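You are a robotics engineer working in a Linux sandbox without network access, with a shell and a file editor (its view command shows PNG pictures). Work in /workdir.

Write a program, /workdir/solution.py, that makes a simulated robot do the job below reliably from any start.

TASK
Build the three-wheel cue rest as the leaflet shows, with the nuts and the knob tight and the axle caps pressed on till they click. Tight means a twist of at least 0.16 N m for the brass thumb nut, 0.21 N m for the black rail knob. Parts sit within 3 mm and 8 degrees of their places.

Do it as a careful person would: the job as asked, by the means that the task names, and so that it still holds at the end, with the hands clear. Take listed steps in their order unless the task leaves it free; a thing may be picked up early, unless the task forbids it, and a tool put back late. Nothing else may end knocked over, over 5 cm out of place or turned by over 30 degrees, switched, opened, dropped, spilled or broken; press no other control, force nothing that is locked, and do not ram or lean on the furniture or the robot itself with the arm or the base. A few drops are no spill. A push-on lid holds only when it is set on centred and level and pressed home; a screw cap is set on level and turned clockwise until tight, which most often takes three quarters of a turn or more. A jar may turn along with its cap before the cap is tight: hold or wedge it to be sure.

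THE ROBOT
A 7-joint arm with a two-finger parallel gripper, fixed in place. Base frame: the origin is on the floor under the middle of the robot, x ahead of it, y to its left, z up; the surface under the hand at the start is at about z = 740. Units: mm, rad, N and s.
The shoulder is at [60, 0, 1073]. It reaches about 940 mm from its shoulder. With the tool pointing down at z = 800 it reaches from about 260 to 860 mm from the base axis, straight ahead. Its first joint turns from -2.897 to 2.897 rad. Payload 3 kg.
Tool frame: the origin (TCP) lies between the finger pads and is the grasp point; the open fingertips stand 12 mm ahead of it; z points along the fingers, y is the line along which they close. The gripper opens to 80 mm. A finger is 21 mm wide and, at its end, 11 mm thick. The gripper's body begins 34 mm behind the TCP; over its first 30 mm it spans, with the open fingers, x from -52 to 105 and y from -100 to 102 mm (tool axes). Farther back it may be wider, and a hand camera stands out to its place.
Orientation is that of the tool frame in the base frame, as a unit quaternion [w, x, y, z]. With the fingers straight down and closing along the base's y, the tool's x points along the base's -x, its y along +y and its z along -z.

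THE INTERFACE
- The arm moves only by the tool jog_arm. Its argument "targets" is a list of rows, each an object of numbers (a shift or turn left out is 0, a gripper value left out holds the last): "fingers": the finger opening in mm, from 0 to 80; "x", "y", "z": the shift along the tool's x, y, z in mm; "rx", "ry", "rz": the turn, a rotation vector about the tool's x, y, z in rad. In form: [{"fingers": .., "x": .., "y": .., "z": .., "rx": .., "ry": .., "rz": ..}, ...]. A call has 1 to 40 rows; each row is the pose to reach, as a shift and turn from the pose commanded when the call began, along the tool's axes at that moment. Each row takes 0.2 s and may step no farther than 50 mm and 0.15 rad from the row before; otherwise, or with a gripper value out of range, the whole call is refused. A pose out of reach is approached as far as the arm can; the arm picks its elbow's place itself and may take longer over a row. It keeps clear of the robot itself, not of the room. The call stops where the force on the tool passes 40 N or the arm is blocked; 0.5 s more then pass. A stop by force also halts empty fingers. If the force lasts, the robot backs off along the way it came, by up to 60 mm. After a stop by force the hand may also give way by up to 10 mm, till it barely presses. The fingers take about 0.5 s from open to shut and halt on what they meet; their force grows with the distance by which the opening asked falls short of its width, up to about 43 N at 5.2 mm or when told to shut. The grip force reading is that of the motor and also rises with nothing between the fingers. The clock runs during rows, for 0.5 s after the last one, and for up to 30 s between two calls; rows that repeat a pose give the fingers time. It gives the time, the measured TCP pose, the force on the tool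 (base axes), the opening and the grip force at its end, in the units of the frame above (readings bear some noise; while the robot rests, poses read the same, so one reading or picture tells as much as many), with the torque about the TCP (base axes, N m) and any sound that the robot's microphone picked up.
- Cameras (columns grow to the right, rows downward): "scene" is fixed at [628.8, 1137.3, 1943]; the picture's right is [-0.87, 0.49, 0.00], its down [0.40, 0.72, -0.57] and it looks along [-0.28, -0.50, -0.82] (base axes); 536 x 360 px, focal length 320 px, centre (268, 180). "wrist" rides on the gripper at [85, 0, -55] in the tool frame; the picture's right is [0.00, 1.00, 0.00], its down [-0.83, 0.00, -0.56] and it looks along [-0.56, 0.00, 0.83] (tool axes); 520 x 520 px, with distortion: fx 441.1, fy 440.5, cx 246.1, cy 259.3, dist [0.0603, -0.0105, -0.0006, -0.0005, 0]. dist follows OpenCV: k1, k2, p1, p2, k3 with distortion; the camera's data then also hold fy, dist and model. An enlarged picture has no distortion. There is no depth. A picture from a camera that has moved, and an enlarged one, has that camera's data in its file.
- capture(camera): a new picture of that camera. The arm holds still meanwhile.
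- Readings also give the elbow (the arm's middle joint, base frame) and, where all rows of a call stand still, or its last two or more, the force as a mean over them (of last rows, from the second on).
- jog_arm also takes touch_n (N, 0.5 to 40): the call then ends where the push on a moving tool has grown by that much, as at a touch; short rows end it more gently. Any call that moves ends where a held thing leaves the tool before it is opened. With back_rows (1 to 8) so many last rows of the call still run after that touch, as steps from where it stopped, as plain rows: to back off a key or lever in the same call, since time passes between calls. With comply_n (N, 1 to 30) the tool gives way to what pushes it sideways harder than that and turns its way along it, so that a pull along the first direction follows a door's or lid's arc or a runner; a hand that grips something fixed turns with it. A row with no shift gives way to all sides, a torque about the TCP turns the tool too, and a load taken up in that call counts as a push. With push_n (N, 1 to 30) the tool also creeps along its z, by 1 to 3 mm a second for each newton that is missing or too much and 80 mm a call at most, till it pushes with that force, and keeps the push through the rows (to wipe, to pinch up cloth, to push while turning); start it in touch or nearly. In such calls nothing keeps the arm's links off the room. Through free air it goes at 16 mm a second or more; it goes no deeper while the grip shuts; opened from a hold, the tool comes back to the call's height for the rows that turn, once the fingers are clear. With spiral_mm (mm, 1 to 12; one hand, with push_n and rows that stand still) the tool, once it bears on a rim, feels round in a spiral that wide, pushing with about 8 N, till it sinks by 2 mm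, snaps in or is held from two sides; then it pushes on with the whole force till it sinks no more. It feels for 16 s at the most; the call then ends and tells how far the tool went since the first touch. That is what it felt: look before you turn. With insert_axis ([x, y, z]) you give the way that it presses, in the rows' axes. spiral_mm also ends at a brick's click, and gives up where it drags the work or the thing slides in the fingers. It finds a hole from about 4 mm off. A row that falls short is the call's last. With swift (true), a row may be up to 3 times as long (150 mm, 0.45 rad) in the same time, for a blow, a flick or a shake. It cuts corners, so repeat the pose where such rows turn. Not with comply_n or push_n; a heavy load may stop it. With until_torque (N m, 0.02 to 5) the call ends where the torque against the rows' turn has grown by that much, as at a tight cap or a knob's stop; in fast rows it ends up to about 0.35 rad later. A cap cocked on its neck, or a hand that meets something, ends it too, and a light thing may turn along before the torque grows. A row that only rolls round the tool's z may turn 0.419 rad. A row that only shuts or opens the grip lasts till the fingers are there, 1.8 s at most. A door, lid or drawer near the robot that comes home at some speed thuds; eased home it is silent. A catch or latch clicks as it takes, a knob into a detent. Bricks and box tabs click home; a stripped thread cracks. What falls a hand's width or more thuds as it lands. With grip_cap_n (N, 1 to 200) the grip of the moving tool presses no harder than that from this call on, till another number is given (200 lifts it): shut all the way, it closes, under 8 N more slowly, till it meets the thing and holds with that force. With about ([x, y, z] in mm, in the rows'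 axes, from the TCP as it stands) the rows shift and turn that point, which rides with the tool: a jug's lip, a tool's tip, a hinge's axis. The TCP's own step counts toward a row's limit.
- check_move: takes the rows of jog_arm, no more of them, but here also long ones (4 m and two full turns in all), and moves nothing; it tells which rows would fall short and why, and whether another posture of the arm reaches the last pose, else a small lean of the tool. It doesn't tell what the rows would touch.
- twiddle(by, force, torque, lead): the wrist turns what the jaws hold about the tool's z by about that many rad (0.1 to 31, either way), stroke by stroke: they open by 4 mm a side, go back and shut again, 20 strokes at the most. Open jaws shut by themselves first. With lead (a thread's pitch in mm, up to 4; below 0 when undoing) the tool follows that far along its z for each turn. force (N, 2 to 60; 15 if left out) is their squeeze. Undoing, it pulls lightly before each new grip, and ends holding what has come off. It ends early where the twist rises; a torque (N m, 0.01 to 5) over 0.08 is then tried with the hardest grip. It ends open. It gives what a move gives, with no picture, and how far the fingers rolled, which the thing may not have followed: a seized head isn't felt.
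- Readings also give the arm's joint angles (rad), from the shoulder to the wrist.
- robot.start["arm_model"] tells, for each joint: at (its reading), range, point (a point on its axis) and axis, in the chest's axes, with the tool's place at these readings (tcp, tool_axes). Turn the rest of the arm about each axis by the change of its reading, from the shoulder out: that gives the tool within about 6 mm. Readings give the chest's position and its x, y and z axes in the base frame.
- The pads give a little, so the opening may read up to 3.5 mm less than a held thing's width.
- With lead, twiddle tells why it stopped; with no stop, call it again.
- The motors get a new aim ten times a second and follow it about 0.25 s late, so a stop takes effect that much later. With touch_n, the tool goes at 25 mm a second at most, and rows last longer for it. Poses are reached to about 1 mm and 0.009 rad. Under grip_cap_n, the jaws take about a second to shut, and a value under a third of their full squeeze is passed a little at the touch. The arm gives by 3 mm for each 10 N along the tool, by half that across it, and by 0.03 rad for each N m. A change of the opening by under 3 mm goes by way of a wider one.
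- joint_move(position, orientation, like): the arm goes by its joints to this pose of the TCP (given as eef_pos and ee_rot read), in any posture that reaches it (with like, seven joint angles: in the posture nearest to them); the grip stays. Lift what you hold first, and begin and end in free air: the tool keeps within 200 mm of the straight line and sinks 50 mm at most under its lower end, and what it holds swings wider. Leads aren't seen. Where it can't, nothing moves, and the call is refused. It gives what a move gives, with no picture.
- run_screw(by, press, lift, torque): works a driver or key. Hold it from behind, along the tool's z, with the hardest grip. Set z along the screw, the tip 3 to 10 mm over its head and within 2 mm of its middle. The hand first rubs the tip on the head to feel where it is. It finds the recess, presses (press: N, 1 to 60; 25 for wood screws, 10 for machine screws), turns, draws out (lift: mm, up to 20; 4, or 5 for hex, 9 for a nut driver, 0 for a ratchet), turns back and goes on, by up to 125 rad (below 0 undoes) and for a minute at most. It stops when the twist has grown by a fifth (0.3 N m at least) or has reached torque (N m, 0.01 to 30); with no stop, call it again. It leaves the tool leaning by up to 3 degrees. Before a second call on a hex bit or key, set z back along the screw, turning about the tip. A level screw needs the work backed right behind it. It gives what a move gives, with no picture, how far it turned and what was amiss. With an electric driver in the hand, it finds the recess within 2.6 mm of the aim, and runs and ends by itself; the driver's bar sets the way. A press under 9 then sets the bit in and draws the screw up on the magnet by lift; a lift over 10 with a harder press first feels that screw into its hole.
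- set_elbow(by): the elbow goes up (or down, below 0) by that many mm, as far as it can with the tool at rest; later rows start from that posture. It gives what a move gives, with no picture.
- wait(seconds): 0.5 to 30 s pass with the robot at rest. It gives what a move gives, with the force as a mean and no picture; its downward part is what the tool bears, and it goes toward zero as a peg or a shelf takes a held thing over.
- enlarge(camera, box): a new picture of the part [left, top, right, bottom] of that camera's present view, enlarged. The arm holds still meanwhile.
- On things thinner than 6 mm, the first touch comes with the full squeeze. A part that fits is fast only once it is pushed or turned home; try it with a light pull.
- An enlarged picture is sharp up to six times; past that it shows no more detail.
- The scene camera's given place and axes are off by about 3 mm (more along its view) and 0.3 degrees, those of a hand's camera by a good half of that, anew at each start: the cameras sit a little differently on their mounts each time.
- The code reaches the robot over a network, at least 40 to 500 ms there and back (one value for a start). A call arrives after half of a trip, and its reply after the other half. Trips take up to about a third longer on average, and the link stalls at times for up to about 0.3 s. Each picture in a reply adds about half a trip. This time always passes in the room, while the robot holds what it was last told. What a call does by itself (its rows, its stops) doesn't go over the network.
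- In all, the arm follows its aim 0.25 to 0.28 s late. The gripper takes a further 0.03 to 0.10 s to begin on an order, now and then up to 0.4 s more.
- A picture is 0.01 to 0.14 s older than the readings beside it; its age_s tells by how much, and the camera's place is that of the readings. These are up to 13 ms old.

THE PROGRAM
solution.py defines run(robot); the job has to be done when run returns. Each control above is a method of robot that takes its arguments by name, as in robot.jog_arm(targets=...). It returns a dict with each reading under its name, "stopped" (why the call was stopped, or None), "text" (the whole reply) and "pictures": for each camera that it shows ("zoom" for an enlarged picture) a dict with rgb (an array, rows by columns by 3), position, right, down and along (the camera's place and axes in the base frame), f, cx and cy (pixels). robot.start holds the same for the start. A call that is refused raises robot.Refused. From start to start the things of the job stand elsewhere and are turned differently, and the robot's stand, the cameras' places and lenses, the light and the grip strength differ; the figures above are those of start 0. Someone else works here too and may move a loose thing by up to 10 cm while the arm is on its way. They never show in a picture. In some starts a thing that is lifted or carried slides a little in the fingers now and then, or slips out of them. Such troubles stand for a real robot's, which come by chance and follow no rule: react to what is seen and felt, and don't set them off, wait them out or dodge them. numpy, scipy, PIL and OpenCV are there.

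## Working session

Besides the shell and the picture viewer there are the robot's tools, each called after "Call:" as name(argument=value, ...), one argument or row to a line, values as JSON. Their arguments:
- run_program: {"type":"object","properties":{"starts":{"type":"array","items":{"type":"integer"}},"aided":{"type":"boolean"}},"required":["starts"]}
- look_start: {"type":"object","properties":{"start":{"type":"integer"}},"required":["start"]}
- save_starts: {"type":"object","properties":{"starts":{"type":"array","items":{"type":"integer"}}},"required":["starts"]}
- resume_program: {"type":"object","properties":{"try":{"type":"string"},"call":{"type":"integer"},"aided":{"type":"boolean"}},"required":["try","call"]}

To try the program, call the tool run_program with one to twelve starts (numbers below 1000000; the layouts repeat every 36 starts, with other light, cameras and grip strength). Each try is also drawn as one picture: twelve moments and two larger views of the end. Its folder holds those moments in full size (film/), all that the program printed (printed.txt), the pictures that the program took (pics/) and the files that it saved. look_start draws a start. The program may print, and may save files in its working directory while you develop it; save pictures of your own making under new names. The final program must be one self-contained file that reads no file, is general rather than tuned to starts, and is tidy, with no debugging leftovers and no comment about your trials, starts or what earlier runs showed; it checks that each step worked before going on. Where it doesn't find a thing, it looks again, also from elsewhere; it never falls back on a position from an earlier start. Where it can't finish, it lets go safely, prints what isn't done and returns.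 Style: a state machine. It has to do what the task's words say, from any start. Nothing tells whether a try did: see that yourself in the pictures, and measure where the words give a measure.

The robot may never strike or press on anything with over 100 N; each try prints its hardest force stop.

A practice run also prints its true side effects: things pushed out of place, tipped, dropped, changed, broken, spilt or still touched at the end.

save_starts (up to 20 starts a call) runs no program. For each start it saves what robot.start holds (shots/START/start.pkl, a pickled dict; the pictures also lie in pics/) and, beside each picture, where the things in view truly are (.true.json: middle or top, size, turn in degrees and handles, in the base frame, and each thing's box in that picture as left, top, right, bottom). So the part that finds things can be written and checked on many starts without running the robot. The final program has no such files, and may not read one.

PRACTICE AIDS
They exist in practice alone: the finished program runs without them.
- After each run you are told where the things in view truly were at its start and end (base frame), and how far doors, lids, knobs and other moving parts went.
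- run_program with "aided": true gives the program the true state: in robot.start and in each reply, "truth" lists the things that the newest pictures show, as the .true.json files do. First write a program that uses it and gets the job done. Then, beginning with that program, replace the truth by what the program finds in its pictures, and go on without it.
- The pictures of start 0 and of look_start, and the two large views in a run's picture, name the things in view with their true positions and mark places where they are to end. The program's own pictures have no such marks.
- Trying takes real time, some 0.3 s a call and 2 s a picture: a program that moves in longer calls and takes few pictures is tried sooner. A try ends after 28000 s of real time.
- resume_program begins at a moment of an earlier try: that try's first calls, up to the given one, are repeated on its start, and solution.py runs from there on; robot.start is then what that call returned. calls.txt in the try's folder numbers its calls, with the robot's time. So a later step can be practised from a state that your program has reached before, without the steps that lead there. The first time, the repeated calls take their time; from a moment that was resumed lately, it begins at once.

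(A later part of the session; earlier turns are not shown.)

```bash
cd /workdir; ls runs; cat runs/*6_start18/printed.txt; for d in runs/00[789]*; do head -1 $d/printed.txt; tail -1 $d/printed.txt | rev | cut -c1-30 | rev; done
```

```text
002_start1
003_start18
004_start18
005_start18
006_start0
006_start18
006_start5
006_start7
start 0.0 [509.5, -41.5, 1092.2] [0.0, 0.0, 1.0, 0.0] [0.2, -0.1, -1.4] [-0.061, -0.305, -0.028, 2.346, -0.009, 1.103, -0.084] None 267.0695276260376
zero 0.9 [509.5, -41.2, 1092.2] [0.0, 0.0, 1.0, 0.0] [0.6, 0.3, -0.3] [-0.061, -0.305, -0.028, 2.346, -0.009, 1.103, -0.084] None 267.4481120109558
zero 1.8 [509.5, -41.2, 1092.2] [0.0, 0.0, 1.0, 0.0] [-0.4, 0.1, -0.6] [-0.061, -0.305, -0.028, 2.346, -0.009, 1.103, -0.084] None 267.733030796051
zero 2.8 [509.5, -41.2, 1092.2] [0.0, 0.0, 1.0, 0.0] [0.1, -0.8, -0.4] [-0.061, -0.305, -0.028, 2.346, -0.009, 1.103, -0.084] None 268.0144817829132
x.3 3.7 [509.5, -41.2, 1092.2] [0.0, 0.0, 1.0, 0.0] [-0.9, 0.6, -0.1] [-0.061, -0.305, -0.028, 2.346, -0.009, 1.103, -0.084] None 268.29377245903015
x.3 4.7 [508.1, -40.8, 1092.2] [0.0, 0.0, 1.0, 0.0] [0.4, 0.9, -0.8] [-0.061, -0.311, -0.028, 2.349, -0.009, 1.101, -0.082] None 268.58123207092285
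x.3 5.6 [508.2, -40.8, 1092.2] [0.0, 0.0, 1.0, 0.0] [0.0, 0.1, 0.8] [-0.061, -0.311, -0.028, 2.349, -0.009, 1.103, -0.082] None 268.8639979362488
x.3 6.6 [508.2, -40.8, 1092.2] [0.0, 0.0, 1.0, 0.0] [-0.2, 0.0, 0.3] [-0.061, -0.311, -0.028, 2.349, -0.009, 1.103, -0.082] None 269.37012243270874
x.3 7.5 [508.2, -40.8, 1092.2] [0.0, 0.0, 1.0, 0.0] [0.0, 0.4, 0.1] [-0.061, -0.311, -0.028, 2.349, -0.009, 1.103, -0.082] None 269.65200638771057
x.3 8.5 [508.2, -40.8, 1092.2] [0.0, 0.0, 1.0, 0.0] [0.2, -0.5, 0.6] [-0.061, -0.311, -0.028, 2.349, -0.009, 1.103, -0.082] None 269.93948793411255
y-.3 9.4 [507.5, -41.4, 1092.4] [0.0, 0.001, 1.0, 0.0] [0.3, 0.5, 0.3] [-0.061, -0.312, -0.028, 2.351, -0.01, 1.103, -0.084] None 270.2337419986725
y-.3 10.4 [507.5, -41.4, 1092.4] [0.0, 0.001, 1.0, 0.0] [-0.1, 0.1, 0.1] [-0.061, -0.312, -0.028, 2.351, -0.01, 1.103, -0.084] None 270.527459859848
y-.3 11.4 [507.8, -42.3, 1092.3] [0.0, 0.001, 1.0, 0.0] [0.6, 0.3, -0.2] [-0.063, -0.311, -0.03, 2.351, -0.01, 1.103, -0.086] None 270.8597683906555
y-.3 12.3 [508.1, -43.3, 1092.3] [0.0, 0.0, 1.0, 0.0] [-0.4, -0.9, -0.3] [-0.063, -0.309, -0.031, 2.349, -0.01, 1.103, -0.087] None 271.45146894454956
y-.3 13.3 [508.2, -43.2, 1092.3] [0.0, 0.0, 1.0, 0.0] [0.0, 0.1, 0.0] [-0.063, -0.309, -0.031, 2.349, -0.01, 1.103, -0.086] None 271.7495529651642
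y-.3 14.2 [508.2, -43.2, 1092.3] [0.0, 0.0, 1.0, 0.0] [0.1, 0.0, 0.3] [-0.063, -0.309, -0.031, 2.349, -0.01, 1.103, -0.086] None 272.0546681880951
z.3 15.2 [508.2, -43.2, 1092.3] [0.0, 0.0, 1.0, 0.0] [0.7, 0.5, -1.0] [-0.063, -0.309, -0.031, 2.349, -0.01, 1.103, -0.087] None 272.35067319869995
z.3 16.1 [508.2, -43.2, 1092.3] [0.0, 0.0, 1.0, 0.0] [-0.9, -0.4, 0.0] [-0.063, -0.309, -0.031, 2.349, -0.01, 1.103, -0.086] None 272.6776702404022
z.3 17.1 [508.1, -43.1, 1091.2] [0.0, 0.001, 1.0, 0.0] [0.3, 0.5, -0.2] [-0.063, -0.309, -0.031, 2.351, -0.01, 1.1, -0.086] None 272.9914333820343
z.3 18.0 [508.1, -43.1, 1091.2] [0.0, 0.0, 1.0, 0.0] [0.0, -0.2, -0.2] [-0.063, -0.309, -0.031, 2.351, -0.01, 1.1, -0.086] None 273.51849150657654
big 19.4 [628.1, -43.8, 1031.1] [-0.002, 0.0, 1.0, 0.0] [-0.1, -0.3, 0.4] [-0.052, 0.106, -0.024, 2.04, 0.002, 0.998, -0.079] None 273.93695855140686
wait 20.6 [627.7, -43.5, 1030.7] [0.0, 0.0, 1.0, 0.0] [0.6, 0.1, 0.2] [-0.052, 0.103, -0.024, 2.046, 0.003, 0.991, -0.079] None 274.28173780441284
wait 22.4 [627.7, -43.5, 1030.7] [0.0, 0.0, 1.0, 0.0] [-0.9, 0.4, -0.2] [-0.052, 0.105, -0.024, 2.046, 0.003, 0.991, -0.079] None 274.7396104335785
big 23.7 [507.0, -42.5, 1092.2] [0.003, 0.001, 1.0, 0.0] [-0.8, -0.4, -0.5] [-0.061, -0.316, -0.033, 2.356, -0.01, 1.096, -0.086] None 275.42525935173035
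wait 25.0 [507.4, -42.7, 1092.3] [0.0, 0.001, 1.0, 0.0] [0.5, -0.5, -0.5] [-0.061, -0.312, -0.033, 2.351, -0.01, 1.103, -0.086] None 275.83327412605286
wait 26.7 [507.4, -42.8, 1092.3] [0.0, 0.001, 1.0, 0.0] [0.3, 0.7, -0.1] [-0.061, -0.312, -0.033, 2.351, -0.01, 1.103, -0.086] None 276.32746982574463
big 28.1 [627.2, -44.1, 1031.3] [-0.001, 0.0, 1.0, 0.0] [0.3, 0.4, 0.6] [-0.051, 0.103, -0.026, 2.044, 0.003, 0.997, -0.079] None 276.8155014514923
wait 29.3 [627.6, -44.0, 1030.6] [0.0, 0.0, 1.0, 0.0] [0.4, -0.1, -0.4] [-0.051, 0.103, -0.026, 2.047, 0.003, 0.991, -0.079] None 277.39842534065247
wait 31.1 [627.6, -44.0, 1030.6] [0.0, 0.0, 1.0, 0.0] [-0.3, 0.4, -0.1] [-0.051, 0.103, -0.026, 2.047, 0.003, 0.991, -0.079] None 277.8994936943054
big 32.4 [507.6, -42.5, 1091.0] [0.003, 0.001, 1.0, 0.0] [-0.2, -0.4, 0.4] [-0.059, -0.312, -0.033, 2.356, -0.01, 1.093, -0.086] None 278.32777428627014
wait 33.7 [507.9, -42.7, 1091.0] [0.0, 0.0, 1.0, 0.0] [-0.7, -0.3, 0.7] [-0.059, -0.309, -0.033, 2.351, -0.012, 1.1, -0.086] None 278.6900906562805
wait 35.4 [507.9, -42.7, 1091.1] [0.0, 0.0, 1.0, 0.0] [0.1, 0.1, 0.0] [-0.059, -0.309, -0.033, 2.351, -0.012, 1.1, -0.086] None 279.3730368614197
roll 36.8 [507.4, -43.7, 1091.1] [0.001, 0.568, 0.823, 0.0] [0.0, -0.1, 0.7] [-0.213, -0.314, 0.108, 2.354, 0.035, 1.1, 1.082] None 279.8103940486908
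wait 38.0 [507.3, -43.6, 1091.0] [0.001, 0.564, 0.826, -0.001] [0.8, 0.2, 0.1] [-0.211, -0.312, 0.106, 2.354, 0.035, 1.1, 1.072] None 280.2322189807892
roll 39.4 [508.1, -43.0, 1090.9] [0.0, -0.004, 1.0, 0.001] [-0.4, -0.1, 0.0] [-0.054, -0.309, -0.038, 2.351, -0.012, 1.1, -0.094] None 280.6537663936615
wait 40.6 [508.0, -43.2, 1091.1] [0.0, 0.001, 1.0, 0.001] [0.4, -1.0, 0.0] [-0.056, -0.311, -0.038, 2.353, -0.012, 1.098, -0.086] None 281.2064161300659
roll 42.0 [508.5, -42.2, 1091.4] [0.001, 0.569, 0.822, -0.001] [0.2, 0.2, -0.5] [-0.209, -0.311, 0.108, 2.351, 0.035, 1.098, 1.091] None 281.63267636299133
wait 43.2 [508.5, -42.2, 1091.3] [0.001, 0.566, 0.825, -0.001] [-0.1, 0.7, 0.7] [-0.208, -0.311, 0.106, 2.351, 0.033, 1.098, 1.082] None 281.9813015460968
roll 44.5 [508.6, -42.3, 1091.0] [0.001, -0.004, 1.0, 0.002] [0.2, -0.3, 0.3] [-0.051, -0.309, -0.042, 2.351, -0.01, 1.096, -0.093] None 282.4132866859436
wait 45.8 [508.6, -42.6, 1091.0] [0.001, 0.001, 1.0, 0.002] [-0.3, 0.1, 0.0] [-0.052, -0.309, -0.04, 2.351, -0.01, 1.096, -0.084] None 282.9976234436035
{'stopped': None, 'text': 'would fall short: row 2 (row 2: the arm is stretched; short by 147.0 mm and 0.0 rad; no clear posture reaches the last pose from here)', 'would fall short': 'row 2 (row 2: the arm is stretched; short by 147.0 mm and 0.0 rad; no clear posture reaches the last pose from here)', 'truth': [{'name': 'blue slide arm', 'centre': [472.0, 430.0, 766.0], 'size': [80.0, 20.0, 35.0], 'yaw': 88.0, 'tilt': 0, 'foot_top_z': [749.0, 784.0]}, {'name': 'white nylon spacer', 'centre': [440.0, -212.0, 744.0], 'size': [14.0, 14.0, 8.0], 'yaw': -25.0, 'tilt': 0, 'foot_top_z': [740.0, 748.0]}, {'name': 'blue slide arm', 'centre': [447.0, 533.0, 766.0], 'size': [80.0, 20.0, 35.0], 'yaw': -14.0, 'tilt': 0, 'foot_top_z':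 [749.0, 784.0]}, {'name': 'white nylon spacer', 'centre': [492.0, -83.0, 753.0], 'size': [14.0, 14.0, 8.0], 'yaw': -99.0, 'tilt': 0, 'foot_top_z': [749.0, 757.0]}, {'name': 'orange rest wheel', 'centre': [666.0, 80.0, 754.0], 'size': [25.0, 25.0, 10.0], 'yaw': -180.0, 'tilt': 0, 'foot_top_z': [749.0, 759.0]}, {'name': 'blue slide arm', 'centre': [704.0, 443.0, 763.0], 'size': [80.0, 20.0, 35.0], 'yaw': 21.0, 'tilt': 7, 'foot_top_z': [740.0, 785.0]}, {'name': 'white nylon spacer', 'centre': [460.0, 64.0, 753.0], 'size': [14.0, 14.0, 8.0], 'yaw': -112.0, 'tilt': 0, 'foot_top_z': [749.0, 757.0]}, {'name': 'orange rest wheel', 'centre': [567.0, -197.0, 745.0], 'size': [25.0, 25.0, 10.0], 'yaw': -46.0, 'tilt': 0, 'foot_top_z': [740.0, 750.0]}, {'name': 'rail clamp bar', 'centre': [649.0, 355.0, 754.0], 'size': [100.0, 22.0, 10.0], 'yaw': -47.0, 'tilt': 0, 'foot_top_z': [749.0, 759.0]}, {'name': 'brass thumb nut', 'centre': [507.0, -234.0, 748.0], 'size': [25.0, 25.0, 15.0], 'yaw': 5.0, 'tilt': 0, 'foot_top_z': [740.0, 755.0]}, {'name': 'brass thumb nut', 'centre': [619.0, -91.0, 756.0], 'size': [25.0, 25.0, 15.0], 'yaw': -95.0, 'tilt': 0, 'foot_top_z': [749.0, 764.0]}, {'name': 'black axle cap', 'centre': [689.0, -83.0, 745.0], 'size': [15.0, 15.0, 11.0], 'yaw': 177.0, 'tilt': 0, 'foot_top_z': [740.0, 751.0]}, {'name': 'black axle cap', 'centre': [589.0, -155.0, 754.0], 'size': [15.0, 15.0, 11.0], 'yaw': -123.0, 'tilt': 0, 'foot_top_z': [749.0, 760.0]}, {'name': 'black rail knob', 'centre': [668.0, -4.0, 758.0], 'size': [33.0, 33.0, 19.0], 'yaw': 28.0, 'tilt': 0, 'foot_top_z': [749.0, 768.0]}, {'name': 'cue rest frame', 'centre': [526.0, 190.0, 773.0], 'size': [198.0, 227.0, 49.0], 'yaw': -90.0, 'tilt': 0, 'foot_top_z': [749.0, 798.0]}, {'name': 'cue rest board', 'centre': [533.0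, 190.0, 750.0], 'size': [700.0, 280.0, 20.0], 'yaw': -90.0, 'tilt': 0, 'foot_top_z': [740.0, 760.0]}], 'pictures': {}}
wait 66.8 [508.6, -42.6, 1090.9] [0.001, 0.001, 1.0, 0.002] [-0.7, -0.8, -0.1] [-0.052, -0.309, -0.04, 2.351, -0.01, 1.096, -0.084] None 288.52295875549316
dict_keys(['stopped', 'text', '1.02 times; it has an f, cx and cy of its own', 'truth', 'pictures']) {'position': array([ 423.4,  -43.1, 1146.3]), 'right': array([0.002, 1.   , 0.002]), 'down': array([ 0.827, -0.002,  0.563]), 'along': array([ 0.563,  0.001, -0.827]), 'f': 448.8, 'cx': 246.3, 'cy': 258.9, 'age_s': 0.093, 'rgb': (520, 520, 3)} 289.3948669433594
13.20 times; it has an f, cx and cy of its own {'position': array([ 423.4,  -43.1, 1146.3]), 'right': array([0.002, 1.   , 0.002]), 'down': array([ 0.827, -0.002,  0.563]), 'along': array([ 0.563,  0.001, -0.827]), 'f': 5822.3, 'cx': 1904.3, 'cy': 2209.1, 'age_s': 0.097, 'rgb': (520, 520, 3)} 289.83357667922974head: cannot open 'runs/00[789]*/printed.txt' for reading: No such file or directory
bash: rev: command not found
bash: rev: command not found
tail: cannot open 'runs/00[789]*/printed.txt' for reading: No such file or directory
```

```bash
cd /workdir; cat > tmp/tri.py <<'E'
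import pickle,numpy as np,json,glob
np.set_printoptions(precision=2,suppress=True,linewidth=150)
D='runs/005_start18/'
def P(n): return pickle.load(open(D+n+'.pkl','rb'))
def ray(p,u,v):
    d=p['right']*(u-p['cx'])/p['f']+p['down']*(v-p['cy'])/p['f']+p['along']; return p['position'],d/np.linalg.norm(d)
def tri(k,a,b):
    rs=[ray(P(k+'_top'),a[0]%520,a[1]%520),ray(P(k+'_side'),b[0]%520,b[1]%520)]
    A=sum(np.eye(3)-np.outer(d,d) for c,d in rs); B=sum((np.eye(3)-np.outer(d,d))@c for c,d in rs)
    return np.linalg.solve(A,B)
def at(n,u,v,z):
    c,d=ray(P(n),u%520,v%520); return c+d*(z-c[2])/d[2]
if __name__=='__main__':
    print('stud top',tri('stud',(803,205),(784,883)))
    print('rib end',tri('stud',(695,97),(667,663)),tri('stud',(695,392),(680,866)),tri('stud',(908,392),(886,866)))
    print('plate edge',tri('stud',(802,52),(785,599)))
    print('rail stud',tri('rail',(1307,250),(1301,829)),'pins',tri('rail',(1145,251),(1134,773)),tri('rail',(1468,251),(1468,774)))
    print('rail corners',tri('rail',(1084,184),(1056,699)),tri('rail',(1530,184),(1548,701)),tri('rail',(1084,318),(1073,795)),tri('rail',(1530,318),(1526,798)))
    print('studs',tri('frame',(122,332),(135,845)),tri('frame',(403,332),(388,845)),tri('frame',(262,485),(262,929)),tri('frame',(262,90),(263,667)))
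    print('arm axle',tri('arm',(1654,260),(1659,893)),'corn',tri('arm',(1620,208),(1610,748)),tri('arm',(2029,220),(2042,757)),tri('arm',(1617,308),(1621,815)),tri('arm',(2027,320),(2023,823)))
    for u,v in((1907,267),(1967,267),(1936,247),(1936,287)): print('slot',at('arm_top',u,v,759))
    for u,v in((1632,260),(1677,260),(1638,260),(1670,260)): print('axle',at('arm_top',u,v,783.5))
    print('bar',tri('bar',(355,210),(373,776)),tri('bar',(226,330),(241,845)),tri('bar',(100,448),(132,902)))
    for u,v in((337,210),(374,210),(203,330),(250,330)): print('barhole',at('bar_top',u,v,759))
    for u,v in((775,207),(831,207),(784,205),(822,205)): print('stud',at('stud_top',u,v,786))
    for u,v in((678,250),(712,250),(891,250),(925,250),(695,91),(695,398)): print('rib',at('stud_top',u,v,762))
    for u,v in((1288,250),(1326,250),(1292,250),(1322,250)): print('rstud',at('rail_top',u,v,797))
    for u,v in((1134,251),(1162,251),(1138,251),(1153,251)): print('pin',at('rail_top',u,v,780))
    for u,v in((77,252),(448,252),(213,252),(313,252),(262,66),(262,202),(262,302)): print('plate',at('frame_top',u,v,759))
    for u,v in((122,112),(403,112),(132,455),(392,455),(262,513)): print('peg',at('frame_top',u,v,759))
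    for n,z,pts in(('nut',764,((623,466),(720,466),(832,466))),('knob',768,((1162,440),(1268,440),(1167,440),(1394,476))),('cap',760,((1622,466),(1825,466),(1630,466),(1815,466))),('wheel',759,((48,452),(361,452),(64,452),(343,452),(103,452),(305,452),(143,452),(264,452),(151,452),(257,452))),('spacer',757,((595,497),(808,497),(633,497),(773,497),(641,497),(765,497))),('washer',759,((1075,103),(1325,103),(1153,103),(1247,103),(1168,103),(1233,103)))):
        print(n,np.array([at(n+'_top',u,v,z)[1] for u,v in pts]))
    import collections
    for s in range(20):
        t={}
        for c in('scene','wrist'):
            for th in json.load(open(f'shots/{s}/pics/000_{c}.true.json'))['things']: t[(th['name'],tuple(th['centre']))]=th
        print(s,[(th['name'].split()[-1],th['tilt']) for th in t.values() if th['tilt']>0], 'maxr',max((round(np.hypot(th['centre'][0]-60,th['centre'][1])),th['name'].split()[-1]) for th in t.values()),min(round(np.hypot(th['centre'][0]-60,th['centre'][1])) for th in t.values()),{th['foot_top_z'][0] for th in t.values() if 'washer' in th['name']})
E
python3 tmp/tri.py
```

```text
stud top [432.79 190.83 785.62]
rib end [419.57 178.34 766.17] [453.98 178.28 766.29] [453.97 203.25 766.24]
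plate edge [413.85 190.9  762.31]
rail stud [623.46 190.64 799.68] pins [623.45 152.28 783.36] [623.53 228.87 783.23]
rail corners [607.02 136.22 776.18] [607.15 245.22 776.16] [639.58 134.79 776.1 ] [639.72 245.95 776.47]
studs [552.53 120.48 784.  ] [552.62 259.76 784.2 ] [622.41 190.09 798.83] [432.58 190.48 783.71]
arm axle [472.35 401.79 785.79] corn [462.25 391.2  760.42] [464.68 470.75 760.44] [481.63 390.48 760.34] [484.07 470.18 760.41]
slot [473.79 446.83 759.  ]
slot [473.81 458.53 759.  ]
slot [469.9  452.49 759.  ]
slot [477.7  452.48 759.  ]
axle [472.34 397.68 783.5 ]
axle [472.36 405.4  783.5 ]
axle [472.34 398.71 783.5 ]
axle [472.36 404.2  783.5 ]
bar [624.81 383.58 760.38] [650.72 355.69 760.57] [676.66 327.78 760.82]
barhole [624.84 379.68 759.  ]
barhole [624.86 387.68 759.  ]
barhole [650.95 350.52 759.  ]
barhole [650.97 360.79 759.  ]
stud [433.01 187.88 786.  ]
stud [433.01 193.77 786.  ]
stud [432.8  188.83 786.  ]
stud [432.8  192.82 786.  ]
rib [437.39 176.15 762.  ]
rib [437.39 180.2  762.  ]
rib [437.39 201.52 762.  ]
rib [437.39 205.57 762.  ]
rib [418.46 178.17 762.  ]
rib [455.02 178.18 762.  ]
rstud [623.43 186.52 797.  ]
rstud [623.43 194.85 797.  ]
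rstud [623.43 187.4  797.  ]
rstud [623.43 193.97 797.  ]
pin [623.44 149.31 780.  ]
pin [623.45 156.02 780.  ]
pin [623.44 150.27 780.  ]
pin [623.45 153.86 780.  ]
plate [512.42  90.14 759.  ]
plate [512.63 290.35 759.  ]
plate [512.5  163.57 759.  ]
plate [512.55 217.54 759.  ]
plate [412.05 190.12 759.  ]
plate [485.53 190.05 759.  ]
plate [539.5  189.99 759.  ]
peg [436.81 114.47 759.  ]
peg [437.02 266.21 759.  ]
peg [621.92 119.81 759.  ]
peg [622.   259.97 759.  ]
peg [653.19 189.88 759.  ]
nut [-94.45 -86.67 -77.69]
knob [-8.62  1.24 -8.16 12.97]
cap [-162.02 -147.09 -161.43 -147.83]
wheel [67.76 93.72 69.08 92.22 72.32 89.07 75.64 85.67 76.3  85.09]
spacer [-89.89 -74.81 -87.2  -77.29 -86.63 -77.85]
washer [340.81 360.55 346.97 354.39 348.15 353.28]
0 [('knob', 42)] maxr (803, 'arm') 392 {757.0}
1 [('arm', 11)] maxr (768, 'arm') 370 {757.0}
2 [('arm', 12), ('arm', 16)] maxr (762, 'bar') 359 {757.0}
3 [('arm', 11)] maxr (800, 'arm') 426 set()
4 [('wheel', 29)] maxr (683, 'nut') 352 set()
5 [('arm', 30), ('wheel', 38), ('cap', 90)] maxr (837, 'arm') 458 set()
6 [('arm', 15), ('cap', 180)] maxr (849, 'bar') 473 set()
7 [] maxr (811, 'bar') 460 {757.0}
8 [('wheel', 44), ('bar', 19), ('nut', 59), ('knob', 6)] maxr (715, 'bar') 397 set()
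9 [('spacer', 90)] maxr (834, 'arm') 445 set()
10 [] maxr (726, 'arm') 368 set()
11 [('arm', 11)] maxr (881, 'bar') 476 {757.0}
12 [('bar', 10)] maxr (854, 'arm') 437 {757.0}
13 [('wheel', 37)] maxr (828, 'arm') 440 {757.0}
14 [('wheel', 43), ('arm', 11), ('wheel', 42)] maxr (853, 'arm') 498 set()
15 [('wheel', 28), ('bar', 8), ('knob', 90)] maxr (797, 'leaflet') 439 set()
16 [] maxr (821, 'bar') 455 set()
17 [] maxr (818, 'bar') 454 set()
18 [('arm', 7)] maxr (782, 'arm') 405 set()
19 [('arm', 13), ('arm', 28)] maxr (802, 'arm') 383 {757.0}
```

```bash
mkdir -p /workdir/src /workdir/dev; cd /workdir
cat > src/10_geometry.py <<'E'
import numpy as np
import cv2
from scipy.spatial.transform import Rotation

UP = np.array([0.0, 0.0, 1.0])


# ---------------------------------------------------------------- geometry

def unit(v):
    v = np.asarray(v, float)
    return v / np.maximum(np.linalg.norm(v, axis=-1, keepdims=True), 1e-12)


def turn(vector):
    return Rotation.from_rotvec(vector).as_matrix()


def turn_vector(R):
    return Rotation.from_matrix(R).as_rotvec()


def turn_between(a, b):
    """The smallest rotation that takes the unit vector a to b."""
    axis = np.cross(a, b)
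    if np.linalg.norm(axis) < 1e-9:
        axis = np.cross(a, [1.0, 0.0, 0.0] if abs(a[0]) < 0.9 else [0.0, 1.0, 0.0])
    return turn(unit(axis) * np.arccos(np.clip(np.dot(a, b), -1, 1)))


def pose(R=None, p=(0, 0, 0)):
    T = np.eye(4)
    if R is not None:
        T[:3, :3] = R
    T[:3, 3] = p
    return T


def inverse(T):
    return pose(T[:3, :3].T, -T[:3, :3].T @ T[:3, 3])


def apply(T, points):
    return np.asarray(points, float) @ T[:3, :3].T + T[:3, 3]


def shifted(T, by):
    return pose(T[:3, :3], T[:3, 3] + by)


def nudged(T, step):
    """T after a shift and a turn (six numbers) along its own axes."""
    return T @ pose(turn(step[3:6]), step[:3])


def wrap(angle, low=-np.pi):
    return (angle - low) % (2 * np.pi) + low


def heading(angle):
    return np.array([np.cos(angle), np.sin(angle), 0.0])


def bearing(v):
    return float(np.arctan2(v[1], v[0]))


def slant(axis):
    """The angle between an axis and the vertical."""
    return float(np.arccos(np.clip(axis[2], -1, 1)))


E
cat > src/50_arm.py <<'E'
# ---------------------------------------------------------------- the arm

SHOULDER = np.array([60.0, 0.0, 1073.0])
FINGERS_DOWN = np.diag([-1.0, 1.0, -1.0])
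YAW_RANGE = (-1.85, 3.4)        # the tool's yaw from the arm's own bearing
ROW_KEYS = ("x", "y", "z", "rx", "ry", "rz")


def tool_axes(yaw, pitch=0.0):
    """Fingers down, the camera looking along yaw; a pitch above 0 steepens its view."""
    return turn(UP * yaw) @ FINGERS_DOWN @ turn([0.0, pitch, 0.0])


def posture(T):
    """The tool's yaw from the arm's bearing, and its lean as a rotation vector."""
    lean = turn_between(-UP, T[:3, 2])
    yaw = bearing(-(lean.T @ T[:3, 0])) - bearing(T[:3, 3] - SHOULDER)
    return wrap(yaw, np.mean(YAW_RANGE) - np.pi), turn_vector(lean)


def between(A, B, step):
    """Poses from A to B, turning the way round that the wrist allows."""
    (yaw_a, lean_a), (yaw_b, lean_b) = posture(A), posture(B)
    yaw_a += bearing(A[:3, 3] - SHOULDER)
    yaw_b += bearing(B[:3, 3] - SHOULDER)
    angle = abs(yaw_b - yaw_a) + np.linalg.norm(lean_b - lean_a)
    count = int(max(np.linalg.norm(B[:3, 3] - A[:3, 3]) / step, angle / 0.14)) + 1
    return [pose(turn(lean_a + (lean_b - lean_a) * s) @ tool_axes(yaw_a + (yaw_b - yaw_a) * s),
                 A[:3, 3] + (B[:3, 3] - A[:3, 3]) * s) for s in np.arange(1, count + 1) / count]


def row(origin, T):
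    D = inverse(origin) @ T
    return dict(zip(ROW_KEYS, map(float, np.r_[D[:3, 3], turn_vector(D[:3, :3])])))


class Arm:
    """Moves the tool to poses in the base frame and keeps the latest readings."""

    def __init__(self, robot):
        self.robot = robot
        self.note(robot.start)
        self.aim = self.pose

    def note(self, reply):
        w, x, y, z = reply["ee_rot"]
        self.pose = pose(Rotation.from_quat([x, y, z, w]).as_matrix(), reply["eef_pos"])
        self.force = np.array(reply["wrist_force"], float)
        self.opening = reply["grip_width"]
        self.reply = reply
        return reply

    def send(self, rows, **options):
        """One call with rows of its own; the aim is read back from the arm."""
        self.note(self.robot.jog_arm(targets=rows, **options))
        self.aim = self.pose
        return self.reply

    def follow(self, poses, **options):
        """Goes through the poses; false if the arm stopped before the last."""
        while poses:
            rows = [row(self.aim, T) for T in poses[:40]]
            far = [np.linalg.norm([r["rx"], r["ry"], r["rz"]]) > 2.8 for r in rows]
            count = far.index(True) if any(far) else len(rows)
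            goal, poses = poses[count - 1], poses[count:]
            self.send(rows[:count], **options)
            miss = inverse(goal) @ self.pose
            if (self.reply["stopped"] or np.linalg.norm(miss[:3, 3]) > 4
                    or np.linalg.norm(turn_vector(miss[:3, :3])) > 0.04):
                return False
            self.aim = goal
        return True

    def move(self, *goals, step=45.0, **options):
        poses = [self.aim]
        for goal in goals:
            poses += between(poses[-1], goal, step)
        return self.follow(poses[1:] + poses[-1:], **options)

    def can_move(self, *goals):
        poses = [self.aim]
        for goal in goals:
            poses += between(poses[-1], goal, 300.0)[::-1][::6][::-1]
        reply = self.robot.check_move(targets=[row(self.aim, T) for T in poses[1:]])
        return "would fall short" not in reply

    def wait(self, seconds=0.5):
        return self.note(self.robot.wait(seconds=seconds))

    def fingers(self, opening, **options):
        aim = self.aim
        self.send([{"fingers": float(np.clip(opening, 0, 80))}], **options)
        self.aim = aim
        return self.opening


E
cat > dev/build.py <<'E'
import sys,glob
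s=''.join(open(f).read() for f in sorted(glob.glob('/workdir/src/*.py')))
open('/workdir/dev/lib.py','w').write(s)
for t in sys.argv[1:]: s+='\n'+open(t).read()
open('/workdir/solution.py','w').write(s.rstrip()+'\n')
E
cat > dev/e_geom.py <<'E'
import pickle
CAM=np.array([85,0,-55.5]); ALONG=np.array([-0.562,0,0.827])
def run(robot):
    a=Arm(robot); out={}
    def view(name,target,dist,yaw,pitch,half,off=0.0):
        R=tool_axes(yaw,pitch); d=turn([0,off,0])@ALONG
        T=pose(R,np.array(target)-R@d*dist-R@CAM)
        hi=max(a.aim[2,3],T[2,3],880)
        ok=a.move(shifted(a.aim,UP*(hi-a.aim[2,3])),shifted(T,UP*(hi-T[2,3])),T)
        a.wait(0.5)
        c=inverse(a.pose@pose(np.array([[0,1,0],[-.827,0,-.562],ALONG]).T,CAM))@np.r_[target,1]
        u,v=246+441*c[0]/c[2],259+441*c[1]/c[2]; h=half*441/c[2]
        o=robot.enlarge(camera='wrist',box=[int(max(0,u-h)),int(max(0,v-h)),int(min(520,u+h)),int(min(520,v+h))])
        p=o['pictures']['zoom']; p['tool']=a.pose; p['ok']=ok
        out.setdefault(name,[]).append(p)
    V=[(0,.5,0),(0,-.3,0),(1.5,0,0),(-1.5,0,0),(3.0,0,0),(0.7,0,.3),(-.7,0,-.25)]
    for y,p,o in V: view('frame',[525,190,765],330,y,p,135,o*.3)
    for y,p,o in V: view('stud',[432.5,190,775],190,y,p,22,o)
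    for y,p,o in V[:5]: view('rail',[623,190,780],240,y*.7,p,62,o)
    T=dict(arm=([472,430,764],200,48),bar=([649,355,757],220,56),nut=([619,-91,757],170,18),knob=([668,-4,759],170,23),cap=([589,-155,755],170,14),wheel=([567,-197,745],170,18),spacer=([492,-83,753],170,14),washer=([505,350,756],170,15))
    for k,(t,d,h) in T.items():
        az=bearing(np.array(t)-SHOULDER)
        for y,p,o in [(0,.3,0.25),(0,-.5,-.1),(1.5,0,0),(-1.5,-.3,0)]: view(k,t,d,y+az,p,h,o)
    pickle.dump(out,open('geom.pkl','wb'))
    a.move(pose(tool_axes(0),[450,250,1000]))
    s=robot.start['pictures']['scene']
    hand=[]
    for y in (0,.8,1.6,2.4,3.2,-.8):
        a.move(pose(tool_axes(y),[450,450,950]))
        d=np.array([450,450,1030])-s['position']; u=s['cx']+s['f']*(d@s['right'])/(d@s['along']);v=s['cy']+s['f']*(d@s['down'])/(d@s['along'])
        hand.append((a.pose,robot.enlarge(camera='scene',box=[int(u-45),int(max(0,v-45)),int(u+45),int(v+45)])['pictures']['zoom']))
    pickle.dump(hand,open('hand.pkl','wb'))
    print({k:[p['ok'] for p in v] for k,v in out.items()})
E
python3 dev/build.py dev/e_geom.py
```

```text
(no output)
```

Call:
run_program(
  starts=[18],
  aided=true,
)

```text
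start 18: the program ran to its end; ended at 346 s after 180 calls; force stops 0; side effects: none; picture: runs/007_start18/film.png
truly, at the start (base frame, mm): blue slide arm middle [472.0, 430.0, 766.0], turned 88.0 degrees; white nylon spacer middle [440.0, -212.0, 744.0], turned -25.0 degrees; blue slide arm middle [447.0, 533.0, 766.0], turned -14.0 degrees; white nylon spacer middle [492.0, -83.0, 753.0], turned -99.0 degrees; orange rest wheel middle [666.0, 80.0, 754.0], turned -180.0 degrees; blue slide arm middle [704.0, 443.0, 763.0], turned 21.0 degrees; white nylon spacer middle [460.0, 64.0, 753.0], turned -112.0 degrees; orange rest wheel middle [567.0, -197.0, 745.0], turned -46.0 degrees; rail clamp bar middle [649.0, 355.0, 754.0], turned -47.0 degrees; brass thumb nut middle [507.0, -234.0, 748.0], turned 5.0 degrees; brass thumb nut middle [619.0, -91.0, 756.0], turned -95.0 degrees; black axle cap middle [689.0, -83.0, 745.0], turned 177.0 degrees; black axle cap middle [589.0, -155.0, 754.0], turned -123.0 degrees; black rail knob middle [668.0, -4.0, 758.0], turned 28.0 degrees; cue rest frame middle [526.0, 190.0, 773.0], turned -90.0 degrees; cue rest board middle [533.0, 190.0, 750.0], turned -90.0 degrees
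truly, at the end (base frame, mm): blue slide arm middle [472.0, 430.0, 766.0], turned 88.0 degrees; wide steel washer middle [445.0, 350.0, 758.0], turned -90.0 degrees; blue slide arm middle [447.0, 533.0, 766.0], turned -14.0 degrees; wide steel washer middle [505.0, 350.0, 758.0], turned -90.0 degrees; orange rest wheel middle [666.0, 80.0, 754.0], turned -180.0 degrees; blue slide arm middle [704.0, 443.0, 763.0], turned 21.0 degrees; wide steel washer middle [565.0, 350.0, 758.0], turned -90.0 degrees; orange rest wheel middle [567.0, -197.0, 745.0], turned -46.0 degrees; rail clamp bar middle [649.0, 355.0, 754.0], turned -47.0 degrees; brass thumb nut middle [507.0, -234.0, 748.0], turned 5.0 degrees; brass thumb nut middle [619.0, -91.0, 756.0], turned -95.0 degrees; black axle cap middle [689.0, -83.0, 745.0], turned 177.0 degrees; black axle cap middle [586.0, -72.0, 754.0], turned -119.0 degrees; black rail knob middle [668.0, -4.0, 758.0], turned 28.0 degrees; cue rest frame middle [526.0, 190.0, 773.0], turned -90.0 degrees; cue rest board middle [533.0, 190.0, 750.0], turned -90.0 degrees
{'frame': [True, True, True, True, True, True, True], 'stud': [True, True, True, True, True, True, True], 'rail': [True, True, True, True, True], 'arm': [True, True, True, True], 'bar': [True, True, True, True], 'nut': [True, True, True, True], 'knob': [True, True, True, True], 'cap': [True, True, True, True], 'wheel': [True, True, True, True], 'spacer': [True, True, True, True], 'washer': [True, True, True, True]}
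```

```bash
cd /workdir; python3 - <<'E'
import cv2,numpy as np,pickle
g=pickle.load(open('runs/007_start18/geom.pkl','rb'))
ks='nut knob cap wheel spacer washer'.split()
cv2.imwrite('tmp/a.png',np.vstack([np.hstack([cv2.resize(g[k][i]['rgb'][...,::-1],(300,300),interpolation=cv2.INTER_AREA) for k in ks]) for i in range(4)]))
h=pickle.load(open('runs/007_start18/hand.pkl','rb'))
cv2.imwrite('tmp/b.png',np.vstack([np.hstack([p['rgb'][...,::-1] for T,p in h[i*3:i*3+3]]) for i in range(2)]))
E
```

```text
(no output)
```

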